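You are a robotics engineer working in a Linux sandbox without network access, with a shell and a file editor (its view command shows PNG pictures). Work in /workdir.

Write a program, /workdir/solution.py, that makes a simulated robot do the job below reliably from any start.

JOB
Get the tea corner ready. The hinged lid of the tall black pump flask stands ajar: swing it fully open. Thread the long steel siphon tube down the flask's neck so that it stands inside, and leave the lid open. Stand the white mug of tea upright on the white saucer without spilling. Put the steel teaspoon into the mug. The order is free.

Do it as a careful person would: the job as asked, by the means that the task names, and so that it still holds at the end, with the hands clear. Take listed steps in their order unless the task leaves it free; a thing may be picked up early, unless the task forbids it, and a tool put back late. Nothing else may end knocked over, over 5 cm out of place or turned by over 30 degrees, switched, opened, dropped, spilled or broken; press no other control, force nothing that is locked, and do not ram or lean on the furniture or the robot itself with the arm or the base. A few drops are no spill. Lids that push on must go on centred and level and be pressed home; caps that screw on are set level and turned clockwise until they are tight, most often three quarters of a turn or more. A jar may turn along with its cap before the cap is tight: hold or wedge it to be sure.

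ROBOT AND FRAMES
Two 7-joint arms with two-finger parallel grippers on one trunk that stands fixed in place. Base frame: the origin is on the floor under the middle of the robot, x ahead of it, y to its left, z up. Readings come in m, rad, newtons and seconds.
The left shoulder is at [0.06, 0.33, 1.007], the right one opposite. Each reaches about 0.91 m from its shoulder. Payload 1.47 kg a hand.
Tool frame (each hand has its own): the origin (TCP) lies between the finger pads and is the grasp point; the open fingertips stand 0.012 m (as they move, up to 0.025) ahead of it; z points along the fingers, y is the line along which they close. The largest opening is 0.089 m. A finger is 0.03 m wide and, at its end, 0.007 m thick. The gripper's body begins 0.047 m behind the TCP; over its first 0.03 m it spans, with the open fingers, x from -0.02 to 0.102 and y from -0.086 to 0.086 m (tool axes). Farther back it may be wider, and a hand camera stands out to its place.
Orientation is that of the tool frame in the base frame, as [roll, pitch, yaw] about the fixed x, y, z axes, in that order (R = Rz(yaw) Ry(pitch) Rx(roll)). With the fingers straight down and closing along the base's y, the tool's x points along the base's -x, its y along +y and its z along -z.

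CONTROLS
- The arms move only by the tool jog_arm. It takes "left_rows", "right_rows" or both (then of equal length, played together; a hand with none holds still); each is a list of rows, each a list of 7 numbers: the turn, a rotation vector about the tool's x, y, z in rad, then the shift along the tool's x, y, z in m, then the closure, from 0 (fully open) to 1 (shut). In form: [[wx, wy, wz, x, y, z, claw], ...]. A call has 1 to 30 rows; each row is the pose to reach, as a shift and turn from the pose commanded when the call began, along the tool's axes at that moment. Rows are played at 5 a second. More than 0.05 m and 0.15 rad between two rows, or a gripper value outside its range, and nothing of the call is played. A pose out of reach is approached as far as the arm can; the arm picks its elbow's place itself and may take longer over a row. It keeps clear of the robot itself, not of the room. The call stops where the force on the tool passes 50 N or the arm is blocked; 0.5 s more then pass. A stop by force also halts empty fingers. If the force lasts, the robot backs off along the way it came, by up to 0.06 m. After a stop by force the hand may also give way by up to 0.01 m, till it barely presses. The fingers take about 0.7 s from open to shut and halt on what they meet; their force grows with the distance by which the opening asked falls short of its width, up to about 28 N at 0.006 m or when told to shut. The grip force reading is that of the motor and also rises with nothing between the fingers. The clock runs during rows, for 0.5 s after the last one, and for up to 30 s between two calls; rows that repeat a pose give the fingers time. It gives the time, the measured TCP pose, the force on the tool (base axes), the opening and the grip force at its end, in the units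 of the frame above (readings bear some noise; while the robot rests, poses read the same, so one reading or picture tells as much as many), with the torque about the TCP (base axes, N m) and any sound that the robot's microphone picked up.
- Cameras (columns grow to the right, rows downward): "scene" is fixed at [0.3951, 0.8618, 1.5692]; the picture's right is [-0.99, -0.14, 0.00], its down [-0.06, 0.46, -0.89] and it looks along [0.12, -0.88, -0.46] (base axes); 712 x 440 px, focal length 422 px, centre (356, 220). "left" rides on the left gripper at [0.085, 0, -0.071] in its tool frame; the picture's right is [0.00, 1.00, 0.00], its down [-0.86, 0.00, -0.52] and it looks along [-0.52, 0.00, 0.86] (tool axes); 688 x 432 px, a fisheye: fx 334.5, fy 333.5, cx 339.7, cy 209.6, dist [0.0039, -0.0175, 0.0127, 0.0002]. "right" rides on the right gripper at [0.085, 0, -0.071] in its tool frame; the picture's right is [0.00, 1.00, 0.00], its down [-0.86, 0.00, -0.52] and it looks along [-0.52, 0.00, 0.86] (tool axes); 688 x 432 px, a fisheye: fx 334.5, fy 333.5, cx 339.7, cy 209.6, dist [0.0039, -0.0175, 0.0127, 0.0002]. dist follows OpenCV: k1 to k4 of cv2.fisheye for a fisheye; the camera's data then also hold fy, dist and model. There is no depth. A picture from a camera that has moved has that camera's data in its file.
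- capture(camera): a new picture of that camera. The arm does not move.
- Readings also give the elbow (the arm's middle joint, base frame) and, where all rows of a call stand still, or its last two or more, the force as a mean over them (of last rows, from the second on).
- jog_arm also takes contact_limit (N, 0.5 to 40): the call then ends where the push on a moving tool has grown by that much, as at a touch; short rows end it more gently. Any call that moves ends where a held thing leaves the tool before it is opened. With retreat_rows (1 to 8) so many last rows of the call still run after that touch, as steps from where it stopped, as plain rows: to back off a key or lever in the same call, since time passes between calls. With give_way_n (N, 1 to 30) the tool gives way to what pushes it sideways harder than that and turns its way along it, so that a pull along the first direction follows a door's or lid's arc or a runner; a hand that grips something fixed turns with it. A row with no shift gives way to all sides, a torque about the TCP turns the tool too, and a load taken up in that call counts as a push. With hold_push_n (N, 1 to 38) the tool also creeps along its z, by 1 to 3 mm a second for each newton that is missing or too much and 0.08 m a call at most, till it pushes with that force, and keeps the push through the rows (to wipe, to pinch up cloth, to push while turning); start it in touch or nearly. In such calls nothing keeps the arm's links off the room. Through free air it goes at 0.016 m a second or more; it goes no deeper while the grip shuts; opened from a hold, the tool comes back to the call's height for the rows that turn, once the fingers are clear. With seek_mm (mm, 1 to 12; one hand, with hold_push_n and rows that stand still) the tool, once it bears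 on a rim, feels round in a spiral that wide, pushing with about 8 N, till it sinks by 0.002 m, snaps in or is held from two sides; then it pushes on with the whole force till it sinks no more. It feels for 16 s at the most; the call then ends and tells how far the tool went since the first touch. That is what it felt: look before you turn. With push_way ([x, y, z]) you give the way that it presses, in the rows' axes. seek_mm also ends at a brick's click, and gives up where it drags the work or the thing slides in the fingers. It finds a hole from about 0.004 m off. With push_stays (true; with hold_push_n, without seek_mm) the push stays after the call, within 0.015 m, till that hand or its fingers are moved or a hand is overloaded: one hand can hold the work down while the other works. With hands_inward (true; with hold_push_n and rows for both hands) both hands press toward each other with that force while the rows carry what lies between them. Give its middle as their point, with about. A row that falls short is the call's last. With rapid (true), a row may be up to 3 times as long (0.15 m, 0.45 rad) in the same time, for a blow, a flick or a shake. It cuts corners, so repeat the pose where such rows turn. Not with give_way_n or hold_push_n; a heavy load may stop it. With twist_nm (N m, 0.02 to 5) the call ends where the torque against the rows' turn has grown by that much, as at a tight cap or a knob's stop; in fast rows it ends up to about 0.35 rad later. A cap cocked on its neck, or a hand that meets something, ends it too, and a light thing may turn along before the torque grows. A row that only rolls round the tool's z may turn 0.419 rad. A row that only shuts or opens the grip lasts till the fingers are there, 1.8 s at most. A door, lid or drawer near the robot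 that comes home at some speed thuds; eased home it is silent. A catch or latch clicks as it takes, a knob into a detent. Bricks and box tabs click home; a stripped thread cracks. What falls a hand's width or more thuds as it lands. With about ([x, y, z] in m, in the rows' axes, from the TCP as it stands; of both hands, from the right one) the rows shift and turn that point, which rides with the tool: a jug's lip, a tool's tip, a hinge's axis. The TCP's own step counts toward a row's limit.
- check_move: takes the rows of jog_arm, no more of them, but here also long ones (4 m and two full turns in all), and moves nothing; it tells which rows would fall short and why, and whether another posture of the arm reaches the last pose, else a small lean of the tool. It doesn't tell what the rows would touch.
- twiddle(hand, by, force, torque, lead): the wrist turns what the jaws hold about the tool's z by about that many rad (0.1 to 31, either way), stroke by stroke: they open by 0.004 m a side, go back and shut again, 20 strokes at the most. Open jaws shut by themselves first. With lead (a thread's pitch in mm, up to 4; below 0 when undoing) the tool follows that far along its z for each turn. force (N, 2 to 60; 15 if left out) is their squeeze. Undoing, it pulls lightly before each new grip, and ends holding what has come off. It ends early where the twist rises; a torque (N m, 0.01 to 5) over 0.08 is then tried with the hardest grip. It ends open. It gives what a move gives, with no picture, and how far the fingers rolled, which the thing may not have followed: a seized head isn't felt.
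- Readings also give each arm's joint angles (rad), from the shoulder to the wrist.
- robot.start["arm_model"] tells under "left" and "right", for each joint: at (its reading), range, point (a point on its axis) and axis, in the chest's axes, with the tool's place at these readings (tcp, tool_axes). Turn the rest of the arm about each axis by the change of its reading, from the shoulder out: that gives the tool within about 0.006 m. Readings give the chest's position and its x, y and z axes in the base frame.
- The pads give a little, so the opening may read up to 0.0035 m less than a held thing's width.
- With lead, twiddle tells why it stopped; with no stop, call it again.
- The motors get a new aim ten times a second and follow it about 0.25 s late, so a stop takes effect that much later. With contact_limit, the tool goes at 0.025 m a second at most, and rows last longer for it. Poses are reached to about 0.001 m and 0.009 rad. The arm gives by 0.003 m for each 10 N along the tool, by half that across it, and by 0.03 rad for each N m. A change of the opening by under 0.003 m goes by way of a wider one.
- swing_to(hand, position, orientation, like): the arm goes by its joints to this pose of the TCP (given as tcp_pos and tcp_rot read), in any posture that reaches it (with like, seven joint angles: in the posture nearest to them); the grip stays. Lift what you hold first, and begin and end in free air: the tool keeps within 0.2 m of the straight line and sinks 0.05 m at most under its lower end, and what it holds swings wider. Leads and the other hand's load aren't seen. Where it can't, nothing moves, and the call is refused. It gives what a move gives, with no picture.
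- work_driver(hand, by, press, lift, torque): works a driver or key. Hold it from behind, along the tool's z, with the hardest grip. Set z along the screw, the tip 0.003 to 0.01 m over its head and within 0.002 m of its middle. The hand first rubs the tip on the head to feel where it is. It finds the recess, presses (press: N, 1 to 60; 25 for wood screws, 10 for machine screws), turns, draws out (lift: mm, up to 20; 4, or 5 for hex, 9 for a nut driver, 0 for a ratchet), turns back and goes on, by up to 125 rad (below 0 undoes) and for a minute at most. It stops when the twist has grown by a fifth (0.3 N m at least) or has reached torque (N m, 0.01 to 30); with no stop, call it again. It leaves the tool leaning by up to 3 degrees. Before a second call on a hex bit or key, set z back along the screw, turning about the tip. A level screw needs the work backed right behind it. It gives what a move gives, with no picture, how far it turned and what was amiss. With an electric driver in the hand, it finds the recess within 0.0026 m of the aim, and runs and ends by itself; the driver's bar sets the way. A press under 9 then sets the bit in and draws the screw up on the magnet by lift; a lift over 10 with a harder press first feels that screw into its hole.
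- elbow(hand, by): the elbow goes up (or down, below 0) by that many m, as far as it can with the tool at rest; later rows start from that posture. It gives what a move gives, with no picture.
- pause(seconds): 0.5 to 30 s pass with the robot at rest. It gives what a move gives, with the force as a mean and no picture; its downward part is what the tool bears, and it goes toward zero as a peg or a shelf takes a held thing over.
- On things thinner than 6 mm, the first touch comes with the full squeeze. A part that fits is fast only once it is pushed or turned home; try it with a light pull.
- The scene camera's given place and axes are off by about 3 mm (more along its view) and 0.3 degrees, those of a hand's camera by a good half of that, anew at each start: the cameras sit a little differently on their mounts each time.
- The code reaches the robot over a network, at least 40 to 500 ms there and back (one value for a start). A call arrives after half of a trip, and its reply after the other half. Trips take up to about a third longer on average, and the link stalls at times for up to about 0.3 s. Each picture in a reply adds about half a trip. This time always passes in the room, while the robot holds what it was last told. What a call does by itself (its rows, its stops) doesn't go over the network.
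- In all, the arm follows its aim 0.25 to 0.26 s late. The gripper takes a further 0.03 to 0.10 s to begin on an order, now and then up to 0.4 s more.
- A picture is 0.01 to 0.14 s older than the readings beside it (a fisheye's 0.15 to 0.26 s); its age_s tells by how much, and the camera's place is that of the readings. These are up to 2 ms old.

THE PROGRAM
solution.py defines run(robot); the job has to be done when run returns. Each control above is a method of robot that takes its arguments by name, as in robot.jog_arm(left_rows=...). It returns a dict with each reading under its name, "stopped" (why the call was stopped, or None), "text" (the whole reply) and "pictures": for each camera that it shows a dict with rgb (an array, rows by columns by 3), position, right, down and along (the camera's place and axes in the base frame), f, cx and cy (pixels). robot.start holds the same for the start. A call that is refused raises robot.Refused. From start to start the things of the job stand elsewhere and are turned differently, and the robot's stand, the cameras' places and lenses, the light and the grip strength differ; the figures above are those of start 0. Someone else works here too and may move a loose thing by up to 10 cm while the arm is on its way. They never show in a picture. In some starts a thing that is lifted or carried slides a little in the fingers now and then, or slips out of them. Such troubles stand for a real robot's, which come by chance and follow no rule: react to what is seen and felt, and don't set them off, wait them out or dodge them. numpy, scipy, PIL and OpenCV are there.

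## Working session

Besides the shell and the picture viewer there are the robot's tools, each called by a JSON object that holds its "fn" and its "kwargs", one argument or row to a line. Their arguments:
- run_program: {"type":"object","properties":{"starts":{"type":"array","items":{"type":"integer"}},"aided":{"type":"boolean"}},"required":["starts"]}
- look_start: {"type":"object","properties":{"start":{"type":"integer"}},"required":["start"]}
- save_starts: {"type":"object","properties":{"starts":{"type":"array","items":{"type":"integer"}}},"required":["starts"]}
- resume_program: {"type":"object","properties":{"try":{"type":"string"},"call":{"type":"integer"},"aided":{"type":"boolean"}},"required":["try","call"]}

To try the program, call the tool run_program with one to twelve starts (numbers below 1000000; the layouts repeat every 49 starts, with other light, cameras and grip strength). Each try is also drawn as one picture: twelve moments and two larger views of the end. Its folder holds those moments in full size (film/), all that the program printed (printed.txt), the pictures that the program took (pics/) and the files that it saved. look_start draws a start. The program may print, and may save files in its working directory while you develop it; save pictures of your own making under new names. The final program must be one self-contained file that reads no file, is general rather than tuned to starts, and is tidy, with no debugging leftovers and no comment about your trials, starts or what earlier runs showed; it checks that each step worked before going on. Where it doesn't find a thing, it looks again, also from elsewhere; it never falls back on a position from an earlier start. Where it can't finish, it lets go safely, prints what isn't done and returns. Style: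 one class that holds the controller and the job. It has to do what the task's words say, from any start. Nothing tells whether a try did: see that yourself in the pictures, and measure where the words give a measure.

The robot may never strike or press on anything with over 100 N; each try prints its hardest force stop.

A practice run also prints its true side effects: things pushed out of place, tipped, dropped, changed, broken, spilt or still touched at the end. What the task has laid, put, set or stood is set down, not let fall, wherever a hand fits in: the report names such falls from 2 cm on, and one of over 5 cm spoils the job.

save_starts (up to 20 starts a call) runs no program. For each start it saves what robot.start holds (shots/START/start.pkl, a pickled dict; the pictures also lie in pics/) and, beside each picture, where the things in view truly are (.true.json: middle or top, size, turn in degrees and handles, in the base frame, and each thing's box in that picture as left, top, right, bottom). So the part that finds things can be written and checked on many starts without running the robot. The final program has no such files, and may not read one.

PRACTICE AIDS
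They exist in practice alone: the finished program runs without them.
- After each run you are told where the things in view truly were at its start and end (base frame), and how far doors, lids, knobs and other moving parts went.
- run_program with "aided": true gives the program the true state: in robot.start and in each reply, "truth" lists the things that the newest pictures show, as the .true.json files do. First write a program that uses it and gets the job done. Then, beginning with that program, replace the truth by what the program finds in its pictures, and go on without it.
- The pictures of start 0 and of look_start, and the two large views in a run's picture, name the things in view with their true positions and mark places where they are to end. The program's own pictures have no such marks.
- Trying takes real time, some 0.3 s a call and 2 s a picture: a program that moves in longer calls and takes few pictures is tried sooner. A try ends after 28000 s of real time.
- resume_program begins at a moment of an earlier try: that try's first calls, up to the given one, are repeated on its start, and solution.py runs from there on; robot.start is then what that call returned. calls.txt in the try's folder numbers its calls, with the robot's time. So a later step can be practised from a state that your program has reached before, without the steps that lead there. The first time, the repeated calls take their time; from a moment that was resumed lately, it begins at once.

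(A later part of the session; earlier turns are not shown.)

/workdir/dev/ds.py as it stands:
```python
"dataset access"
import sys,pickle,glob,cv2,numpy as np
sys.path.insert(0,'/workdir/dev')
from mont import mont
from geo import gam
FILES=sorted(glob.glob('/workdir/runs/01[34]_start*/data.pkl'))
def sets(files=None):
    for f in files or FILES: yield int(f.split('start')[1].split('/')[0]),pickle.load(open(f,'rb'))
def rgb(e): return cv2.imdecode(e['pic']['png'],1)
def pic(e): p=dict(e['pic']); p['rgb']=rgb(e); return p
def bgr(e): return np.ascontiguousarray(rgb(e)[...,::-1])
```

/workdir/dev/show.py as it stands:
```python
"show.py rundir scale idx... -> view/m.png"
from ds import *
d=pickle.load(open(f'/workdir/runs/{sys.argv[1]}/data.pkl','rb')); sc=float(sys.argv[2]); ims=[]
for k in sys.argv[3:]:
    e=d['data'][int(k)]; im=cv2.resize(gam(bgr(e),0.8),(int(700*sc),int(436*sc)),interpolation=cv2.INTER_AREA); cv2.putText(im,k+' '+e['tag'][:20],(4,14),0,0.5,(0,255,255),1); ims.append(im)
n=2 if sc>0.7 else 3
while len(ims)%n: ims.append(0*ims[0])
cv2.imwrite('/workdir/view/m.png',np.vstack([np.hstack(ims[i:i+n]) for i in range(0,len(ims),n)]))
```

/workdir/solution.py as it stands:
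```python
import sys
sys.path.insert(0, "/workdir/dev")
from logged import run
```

```bash
cd /workdir; cat > dev/lg <<'E'
#!/bin/bash
# lg run [grep-v pattern]
sed -e 's/<attempt<work//; s/<attempt//; s/<thread_siphon//; s/_is_open//; s/_is_placed//; s/  */ /g; s/gap 9\.[0-9]*//' /workdir/runs/$1/log.txt | cut -c1-${W:-105}
E
chmod +x dev/lg; dev/lg 016_start146 | tail -n +6; echo; dev/lg 016_start7 | sed -n '11,34p'; dev/lg 016_start7 | tail -n 22
```

```text
 14 5 == survey True
 25 8 #3 find_flask<lid flask 1 [1.9 2.0 -0 -0] lid 34 score 2.05
 52 13 lid right 0.075 65
 81 26 #7 find_flask<lid flask 1 [-1.4 8.6 2 -2] lid 63 score 1.54
 96 29 lid right 0.0 96
 115 37 #10 find_flask<lid flask 1 [2.7 4.5 0 -0] lid 95 score 2.05
 115 37 == swing_lid True
 119 40 #12 find_flask<siphon_is_in flask 1 [3.1 5.2 0 -0] lid 95 score 2.17
 124 43 #14 find<pick_siphon siphon 1 [4.1 3.7 0] like 0.90 gap 0.28 
 135 46 #15 check<take<pick_siphon siphon 1 [-0.0 -1.7 0] like 1.19 gap 0.45 vis 0.63
 140 48 #16 check<take<pick_siphon siphon 1 [-0.7 -3.9 -0] like 1.16 gap 0.24 vis 0.63
 145 50 hold right siphon 0.0466
 161 54 rise 0.06 grip [-0.342 -0.01 ]
 171 57 #18 slid False 0.0mm 27.2deg like 0.01 [-28. 29. -20.]
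 195 66 #21 find_flask<siphon_is_in flask 1 [-1.6 10.3 1 -1] lid 94 score 1.95
 201 68 #22 covered True
 201 68 == thread_siphon True
 206 71 #24 find<mug saucer 1 [0.9 4.0 0] like 1.53 gap 1.16 
 211 74 #26 find<mug mug 1 [1.5 2.5 0] like 1.13 gap 0.68 
 232 78 #27 check<take<pick_mug mug 1 [-2.0 0.2 -1] like 1.02 gap 0.63 vis 0.88
 237 79 ease take<pick_mug<place_mug left short 0.005 [0.0, 0.5, -1.5]
 237 80 #28 check<take<pick_mug mug 1 [-0.5 -3.0 -1] like 0.80 gap 0.37 vis 0.84
 244 82 hold left mug 0.0763
 258 92 #29 check<place_mug saucer 1 [-0.2 2.8 0] like 0.90 gap 0.53 vis 0.49
 263 93 ease place_mug left short 0.016 [-1.2, 0.6, -3.0]
 272 98 #31 find<mug saucer 1 [0.0 2.3 0] like 1.38 gap 0.90 
 276 101 #33 find<mug mug 1 [-2.2 3.3 -2] like 0.98  
 276 101 == place_mug True
 280 104 #35 find<place_spoon mug 1 [-1.9 3.4 -2] like 0.99  
 286 107 #37 find<place_spoon spoon 1 [1.4 -6.8 -1] like 0.65 gap 0.16 
 296 110 #38 check<take<pick_spoon spoon 1 [0.0 -4.2 -0] like 0.66 gap 0.34 vis 1.00
 301 112 #39 check<take<pick_spoon spoon 1 [-0.0 -4.7 -1] like 0.56 gap 0.23 vis 0.99
 305 113 ease take<pick_spoon<place_spoon left short 0.002 [0.1, 0.7, 1.2]
 307 114 hold left spoon 0.0093
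 336 125 #42 stem 0.57
 336 125 == place_spoon True
 341 128 #44 find<mug saucer 1 [2.3 0.0 0] like 1.42 gap 0.70 
 347 131 #46 find<mug mug 1 [-1.8 -0.7 -0] like 0.79 gap 0.43 
 347 131 == place_mug True
 354 134 #48 find_flask<lid flask 1 [1.0 2.4 -0 -1] lid 94 score 2.18
 354 134 == swing_lid True
 363 135 == <lambda> True
 363 135 == <lambda> True
 363 135 !! The tea corner is ready.
 363 135 real 449s cpu 57s

 65 24 #8 find_flask<siphon_is_in flask 1 [2.8 -0.5 2 -0] lid 95 score 2.13
 69 27 #10 find<pick_siphon siphon 1 [0.2 1.9 -0] like 1.16 gap 0.45 
 78 30 #11 check<take<pick_siphon siphon 1 [1.8 2.5 0] like 1.15 gap 0.30 vis 0.89
 82 32 #12 check<take<pick_siphon siphon 1 [1.9 0.8 0] like 1.07 gap 0.34 vis 0.83
 87 34 hold right siphon 0.0458
 105 39 !! Trouble: the siphon slipped out of the fingers.
 109 43 #15 find_flask<siphon_is_in flask 1 [1.3 1.2 1 -1] lid 94 score 1.91
 114 46 #17 find<pick_siphon siphon 1 [13.1 -6.1 7] like 0.89 gap 0.13 
 118 48 #18 find<pick_siphon siphon 2 [14.2 -1.8 8] like 1.10 gap 0.46 
 127 51 #20 find<pick_siphon<pick_siphon siphon 1 [13.0 3.3 8] like 1.00 gap 0.28 
 127 51 !! Trouble: no safe way found to the siphon.
 135 54 #22 find_flask<siphon_is_in flask 1 [1.0 0.9 1 -1] lid 94 score 2.21
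 139 57 #24 find<pick_siphon siphon 1 [14.0 -0.9 8] like 1.26 gap 0.41 
 152 60 #26 find<pick_siphon<pick_siphon siphon 1 [16.3 0.4 9] like 1.20 gap 0.34 
 152 60 !! Trouble: no safe way found to the siphon.
 166 63 #28 find_flask<siphon_is_in flask 1 [2.7 0.4 2 -1] lid 94 score 2.28
 170 66 #30 find<pick_siphon siphon 1 [13.3 0.1 7] like 1.23 gap 0.49 
 184 69 #32 find<pick_siphon<pick_siphon siphon 1 [13.6 2.9 8] like 1.23 gap 0.36 
 184 69 !! Trouble: no safe way found to the siphon.
 184 69 == thread_siphon False
 196 72 #34 find<mug saucer 1 [-1.2 1.0 0] like 1.52 gap 1.15 
 200 75 #36 find<mug mug 1 [0.9 0.8 -1] like 0.89 gap 0.54 
 216 78 #37 check<take<pick_mug mug 1 [-3.1 1.8 -0] like 0.99  vis 1.00
 220 80 #38 check<take<pick_mug mug 1 [-2.5 0.3 -0] like 0.87 gap 0.58 vis 1.00
 278 113 ease take<pick_spoon<place_spoon left short 0.005 [0.5, 0.7, -0.9]
 278 114 #49 check<take<pick_spoon spoon 1 [-3.0 -3.8 -3] like 0.70 gap 0.09 vis 0.96
 283 116 hold left spoon 0.0037
 284 117 !! Trouble: the spoon slipped out of the fingers.
 286 119 !! Trouble: the left hand did not get where it was sent (stopped in row 1 (left hand): the held 
 291 123 #52 find<place_spoon mug 1 [-1.7 -3.8 -1] like 0.94  
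 298 126 #54 find<place_spoon spoon 1 [-1.9 0.7 -3] like 0.63 gap 0.02 
 311 129 #55 check<take<pick_spoon spoon 1 [-1.2 -1.3 -4] like 0.56 gap 0.15 vis 0.99
 316 131 #56 check<take<pick_spoon spoon 1 [-1.0 -2.1 -3] like 0.68 gap 0.18 vis 0.83
 319 132 ease take<pick_spoon<place_spoon left short 0.003 [0.4, 0.4, 0.2]
 321 133 hold left spoon 0.003
 347 143 #59 stem 0.33
 347 143 == place_spoon True
 356 147 #61 find<mug saucer 1 [2.3 -1.8 0] like 1.48 gap 0.72 
 360 150 #63 find<mug mug 1 [3.4 0.0 -1] like 0.72 gap 0.39 
 360 150 == place_mug True
 366 153 #65 find_flask<lid flask 1 [7.3 -3.9 -3 -2] lid 93 score 1.95
 366 153 == swing_lid True
 372 154 == <lambda> True
 372 154 == <lambda> True
 372 154 !! Not done: the siphon is not seen in the flask.
 372 154 real 546s cpu 128s
```

View /workdir/runs/016_start146/film.png

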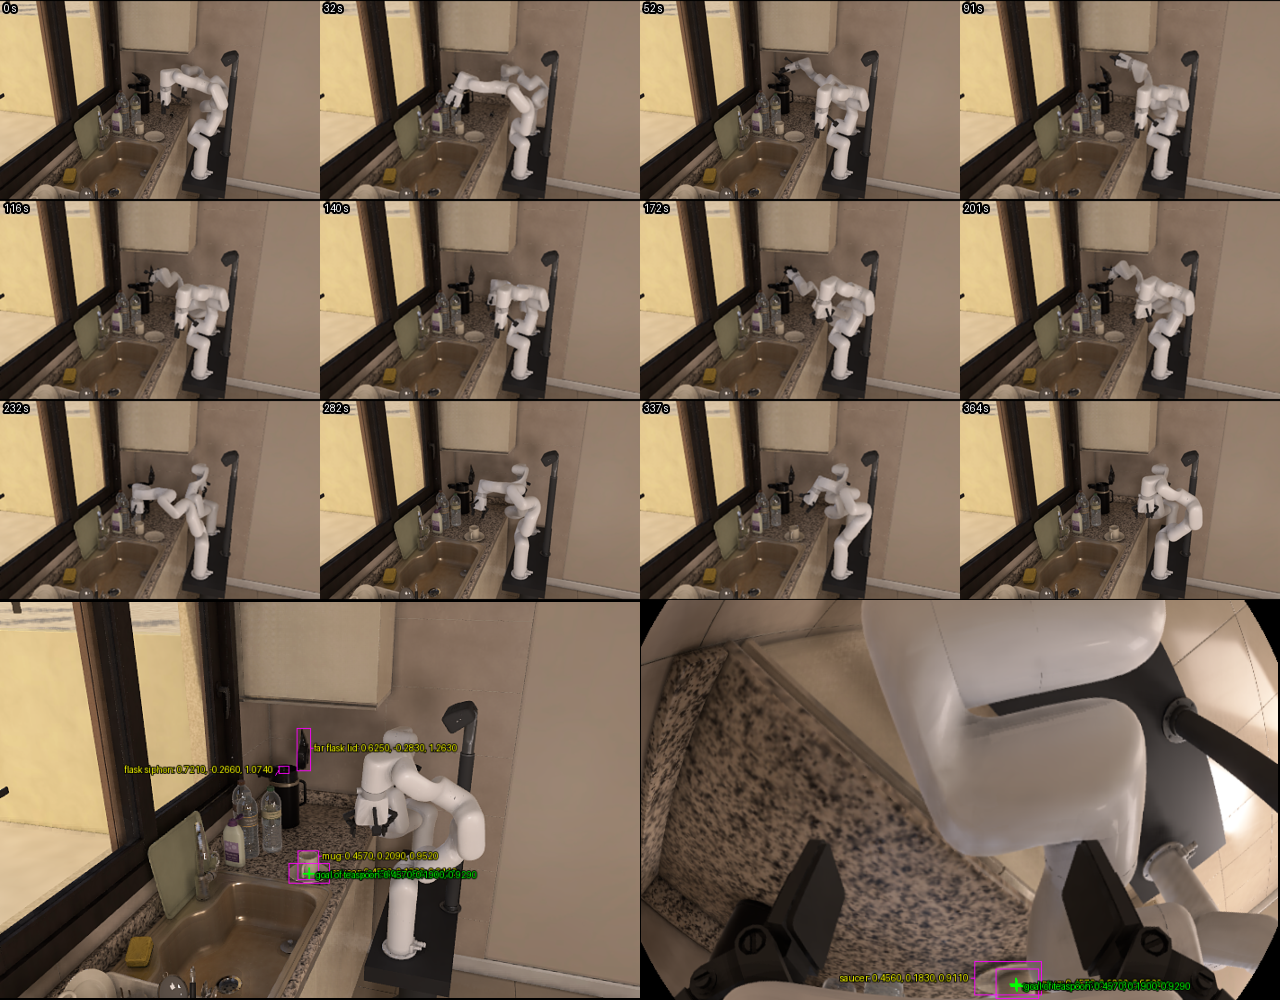

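```bash
cd /workdir; dev/py dev/show.py 016_start146 0.62 17 18 19 22 42 7; grep -h "slid\|stem\|!!" runs/016_*/log.txt | cut -c1-100
```

```text
  171 57  #18 slid False 0.0mm 27.2deg like 0.01 [-28.  29. -20.]
  336 125  #42 stem 0.57
  363 135 !! The tea corner is ready.
  139 53  #18 slid False 0.0mm 0.3deg like 0.23 [ 1. -2. -5.]
  280 123  #42 stem 0.96
  304 134 !! The tea corner is ready.
   11 3 !! Trouble: no safe way found to look.
  153 46  #15 slid True 7.0mm 28.6deg like 0.32 [23. -5. 34.]
  166 50  #16 slid True 10.0mm -12.6deg like 0.56 [-3.  6.  1.]
  181 54  #17 slid False -2.0mm -1.4deg like 0.93 [-5.  5.  0.]
  349 127  #43 stem 0.90
  373 137 !! The tea corner is ready.
  119 47  #15 slid False -12.0mm -27.2deg like -0.22 [25. -4. 22.]
  303 131  #45 stem 0.99
  327 142 !! The tea corner is ready.
   92 37 !! Trouble: the siphon slipped out of the fingers.
  141 58  #21 slid True -3.0mm 2.3deg like 0.65 [ 1. -3. -3.]
  153 62  #22 slid False -3.0mm -1.1deg like 0.63 [ 2. -8. -3.]
  310 137 !! Trouble: the spoon slipped out of the fingers.
  472 190  #72 stem 0.67
  491 200 !! The tea corner is ready.
  105 39 !! Trouble: the siphon slipped out of the fingers.
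  127 51 !! Trouble: no safe way found to the siphon.
  152 60 !! Trouble: no safe way found to the siphon.
  184 69 !! Trouble: no safe way found to the siphon.
  284 117 !! Trouble: the spoon slipped out of the fingers.
  286 119 !! Trouble: the left hand did not get where it was sent (stopped in row 1 (left hand): the
  347 143  #59 stem 0.33
  372 154 !! Not done: the siphon is not seen in the flask.
```

View /workdir/view/m.png

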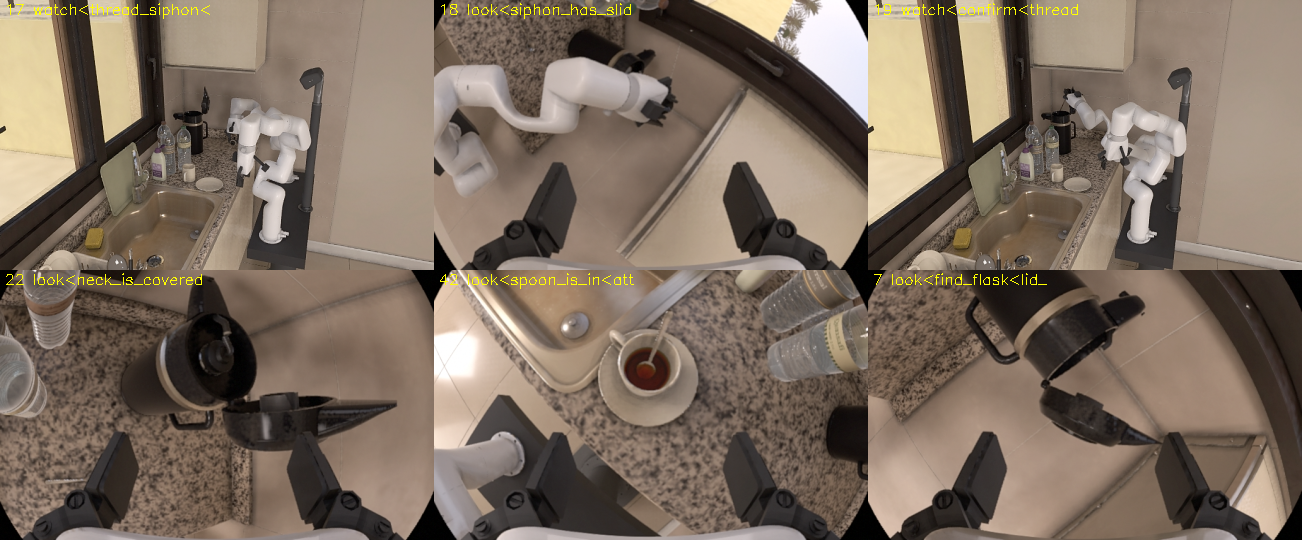

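```bash
cd /workdir && wc -l dev/parts/*.py && cat dev/parts/0_head.py && cat dev/build.py dev/ed.py
```

```text
  113 dev/parts/0_head.py
  449 dev/parts/1_core.py
  127 dev/parts/2a_sight.py
  156 dev/parts/2b_things.py
   52 dev/parts/2c_flask.py
   98 dev/parts/2d_track.py
   57 dev/parts/3a_take.py
  463 dev/parts/3b_job.py
 1515 total
"""Gets the tea corner ready: lid open, siphon in the flask, mug on the saucer, spoon in the mug."""
from contextlib import suppress
from types import SimpleNamespace

import cv2
import numpy as np
from scipy.spatial.transform import Rotation

HANDS = ("left", "right")
X, Y, Z = np.eye(3)
COUNTER = 0.900

# The kitchen's fittings, measured from the corner where the counter's front edge meets the side wall.
# A solid is a box (x0, x1, y0, y1, z0, z1) or a post (x, y, radius, z0, z1).
ROOM = {
    "counter": [(0.0, 0.7, 0.0, 2.5, 0.0, COUNTER)],
    "walls": [(-1.5, 0.8, -0.3, -0.015, 0.0, 2.6), (0.0, 0.7, -0.1, 0.005, 0.0, 0.985), (0.56, 0.9, -0.3, 2.5, 0.0, 2.6)],
    "cabinet": [(-0.03, 0.7, -0.1, 0.335, 1.497, 2.6)],
    "tap": [(0.40, 0.6, 0.82, 1.17, COUNTER, 1.26)],
    "bottles": [(0.376, 0.534, 0.044, COUNTER, 1.13), (0.376, 0.534, 0.025, 1.13, 1.197),
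                (0.453, 0.608, 0.044, COUNTER, 1.197), (0.523, 0.503, 0.044, COUNTER, 1.197),
                (0.478, 0.700, 0.056, COUNTER, 1.125)],
    "unseen": [(0.0, 0.6, 0.0, 0.8, COUNTER, 1.0)],
}
# The parts of the counter that are looked over, one after another.
SPOTS = [(0.22, 0.66), (0.15, 0.36), (0.08, 0.56), (0.32, 0.42), (0.12, 0.14), (0.40, 0.20)]
# Where the granite ends: (from, to, way onto the granite, way off it).
GRANITE_BORDERS = [
    ((0.0, 0.03, 0.888), (0.0, 0.72, 0.888), (1, 0, 0.3), (-0.5, 0, -1)),
    ((0.02, -0.015, 0.983), (0.5, -0.015, 0.983), (0, 1, -0.5), (0, -0.5, 1)),
    ((0.07, 0.768, COUNTER), (0.4, 0.768, COUNTER), (0, -1, 0), (0, 1, 0)),
    ((0.027, 0.82, COUNTER), (0.027, 1.2, COUNTER), (-0.5, 0, 0), (1, 0, 0)),
]

# Balls that enclose the right arm, stretched upright: (link, x, y, z from the shoulder, radius).
ARM_BALLS = np.array([
    (1, 0, .095, 0, .055), (1, 0, .09, .12, .052), (1, 0, .045, .125, .054), (1, 0, 0, .14, .056),
    (1, 0, 0, .19, .052), (2, .02, 0, .24, .052), (2, .052, 0, .293, .056), (2, .052, -.045, .293, .05),
    (3, .052, -.09, .293, .05), (3, .012, -.095, .335, .044), (3, -.025, -.085, .38, .048),
    (3, -.025, -.04, .385, .048), (3, -.025, 0, .40, .05), (3, -.025, 0, .45, .046),
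    (4, -.025, 0, .50, .046), (4, -.025, -.04, .54, .044), (4, -.025, -.075, .585, .04),
    (4, -.025, -.07, .635, .046), (5, -.025, -.03, .635, .044), (5, -.025, 0, .635, .046),
    (5, -.065, 0, .635, .046)])
# Balls that enclose the hand's camera, its body and the wrist's end, in the tool frame.
HAND_BALLS = np.array([
    (.089, 0, -.088, .026), (.055, 0, -.11, .016), (-.041, 0, -.10, .026), (-.041, 0, -.118, .026),
    *[(x, y, -.057, .011) for x in (-.012, .012) for y in (-.041, -.014, .014, .041)],
    (0, 0, -.074, .025), (0, .029, -.074, .025), (0, -.029, -.074, .025), (0, .021, -.10, .033),
    (0, -.021, -.10, .033), (0, .011, -.135, .039), (0, -.011, -.135, .039), (0, 0, -.165, .044),
    (0, 0, -.205, .044), (0, 0, -.25, .048)])
CAMERA_AT = np.array([0.085, 0.0, -0.071])
CAMERA_SQUINT = 0.34
WIDEST = 0.089
FAR = 0.05
PIXEL = 0.00125
# How like a thing a spot looks: by chance, enough for a closer look, and beyond doubt.
CHANCE, LIKELY, SURE = 0.25, 0.42, 0.62
# What may stand between a camera and each thing, or be taken for it.
HIDERS = {"mug": ("bottles", "flask", "lid"), "saucer": ("bottles", "flask", "lid", "mug"),
          "siphon": ("bottles", "flask", "lid", "mug"), "spoon": ("bottles", "flask", "lid", "mug", "siphon")}

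# The flask, in a frame on the floor under its axis with x toward the spout; the lid, in a frame on its hinge.
FLASK = [(0, 0, .072, COUNTER, 1.148), (.06, .135, -.027, .027, 1.125, 1.177), (.023, .06, -.006, .006, 1.175, 1.193),
         (-.107, -.06, -.011, .011, .99, 1.13), (-.08, -.056, -.02, .02, 1.14, 1.187)]
LID = [(.068, 0, .067, 0, .04), (.068, 0, .024, -.014, .048), (.12, .165, -.027, .027, .005, .035),
       (.16, .198, -.022, .022, .005, .02)]
# Their outlines: (radius, z) of body, steel band, collar, lid and plunger; half the corners of handle, spout and beak.
FLASK_RINGS = [[(.071, .901), (.069, .92), (.0677, 1.01), (.0662, 1.1116)], [(.072, 1.1116), (.072, 1.13)],
               [(.0668, 1.13), (.0636, 1.1762)], [(.063, 0), (.063, .0274), (.0506, .039), (.032, .0434)],
               [(.0214, 0), (.0214, -.008)]]
FLASK_HALVES = [[(x, .0045, z) for x in xs for z in zs] for xs, zs in
                [((-.066, -.097), (.997, 1.005)), ((-.094, -.102), (1.002, 1.117)), ((-.066, -.097), (1.114, 1.122))]]
FLASK_HALVES += [[(x, y, z) for x, y, zs in sections for z in zs] for sections in
                 [[(.06, .025, (1.14, 1.1744)), (.1114, .0176, (1.14, 1.1744)), (.13, .011, (1.136, 1.1706))],
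                  [(.12, .027, (.0044, .03)), (.152, .021, (.006, .019)), (.194, .014, (.005,))]]]
HINGE = np.array([-0.068, 0.0, 1.179])
LID_OPEN, LID_SLACK = np.radians(95), np.radians(5)
NECK = 1.150

# The siphon, in a frame on its flange with z from the tip to the head: (z, radius) of balls that enclose it.
SIPHON_BALLS = np.array([(0, 0, z, r) for z, r in [(.016, .02), (-.006, .026), (-.02, .017)]]
                        + [(0, 0, z, .007) for z in np.linspace(-.04, -.205, 10)])
SIPHON_LENGTH, SIPHON_WIDTH, SIPHON_SEAT, SIPHON_OPENING = 0.2105, 0.047, 0.016, 0.064
SIPHON_LYING = (0, 0, 0.0245), Rotation.from_euler("y", 84.3, degrees=True).as_matrix()
# How far short of its seat the siphon may be let go where the hand does not fit in, and what that costs.
RISES = {0.008: 0.0, 0.016: 0.3, 0.03: 1.1, 0.045: 2.3, 0.06: 4.2, 0.08: 6.7, 0.11: 9.7}
MUG_RADIUS, MUG_HEIGHT, MUG_CARRY, MUG_PULL = 0.0385, 0.089, 0.042, 1.6
MUG_HANDLE = np.array([(.044, 0, .074), (.053, 0, .074), (.061, 0, .071), (.067, 0, .063), (.069, 0, .052),
                       (.069, 0, .042), (.066, 0, .032), (.059, 0, .025), (.05, 0, .021)])
MUG_BALLS = np.array([(0, 0, .03, .042), (0, 0, .06, .042), (.058, 0, .05, .024)])
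SAUCER_RADIUS, SAUCER_HEIGHT, SAUCER_FLOOR = 0.081, 0.021, 0.006
SPOON_LENGTH, SPOON_OPENING = 0.140, 0.036
SPOON_BALLS = np.array([(x, 0, .008, r) for x, r in [(-.06, .01), (-.02, .008), (.005, .008), (.03, .012), (.052, .018)]])
SHAPES = {"siphon": [(0, 0, 0.024, -0.025, 0.027), (0, 0, 0.005, -SIPHON_LENGTH, 0)],
          "mug": [(0, 0, MUG_RADIUS, 0, MUG_HEIGHT), (0.03, 0.079, -0.009, 0.009, 0.015, 0.085)],
          "saucer": [(0, 0, SAUCER_RADIUS, 0, SAUCER_HEIGHT)], "spoon": [(-0.07, 0.07, -0.014, 0.014, 0, 0.014)]}


class Trouble(Exception):
    """A step did not go as it should."""


class NoWay(Trouble):
    """No safe way was found for a move."""


class Lost(Trouble):
    """A thing is nowhere to be seen."""


class TeaCorner:
    """The controller and the job."""

import glob,sys
def source(): return ''.join(open(f).read() for f in sorted(glob.glob('/workdir/dev/parts/*.py')))
if __name__=='__main__':
    s=source(); open('/workdir/dev/sol.py','w').write(s)
    if len(sys.argv)>1: open('/workdir/solution.py','w').write(s)
"tiny editor for the parts"
import glob
def _find(a):
    hits=[f for f in glob.glob('/workdir/dev/parts/*.py') if a in open(f).read()]
    assert len(hits)==1 and open(hits[0]).read().count(a)==1,(a,hits)
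    return hits[0],open(hits[0]).read()
def rep(a,b):
    f,s=_find(a); open(f,'w').write(s.replace(a,b))
def cut(a,b,new):
    f,s=_find(a); i=s.index(a); j=s.index(b,i) if b else len(s); open(f,'w').write(s[:i]+new+s[j:])
```

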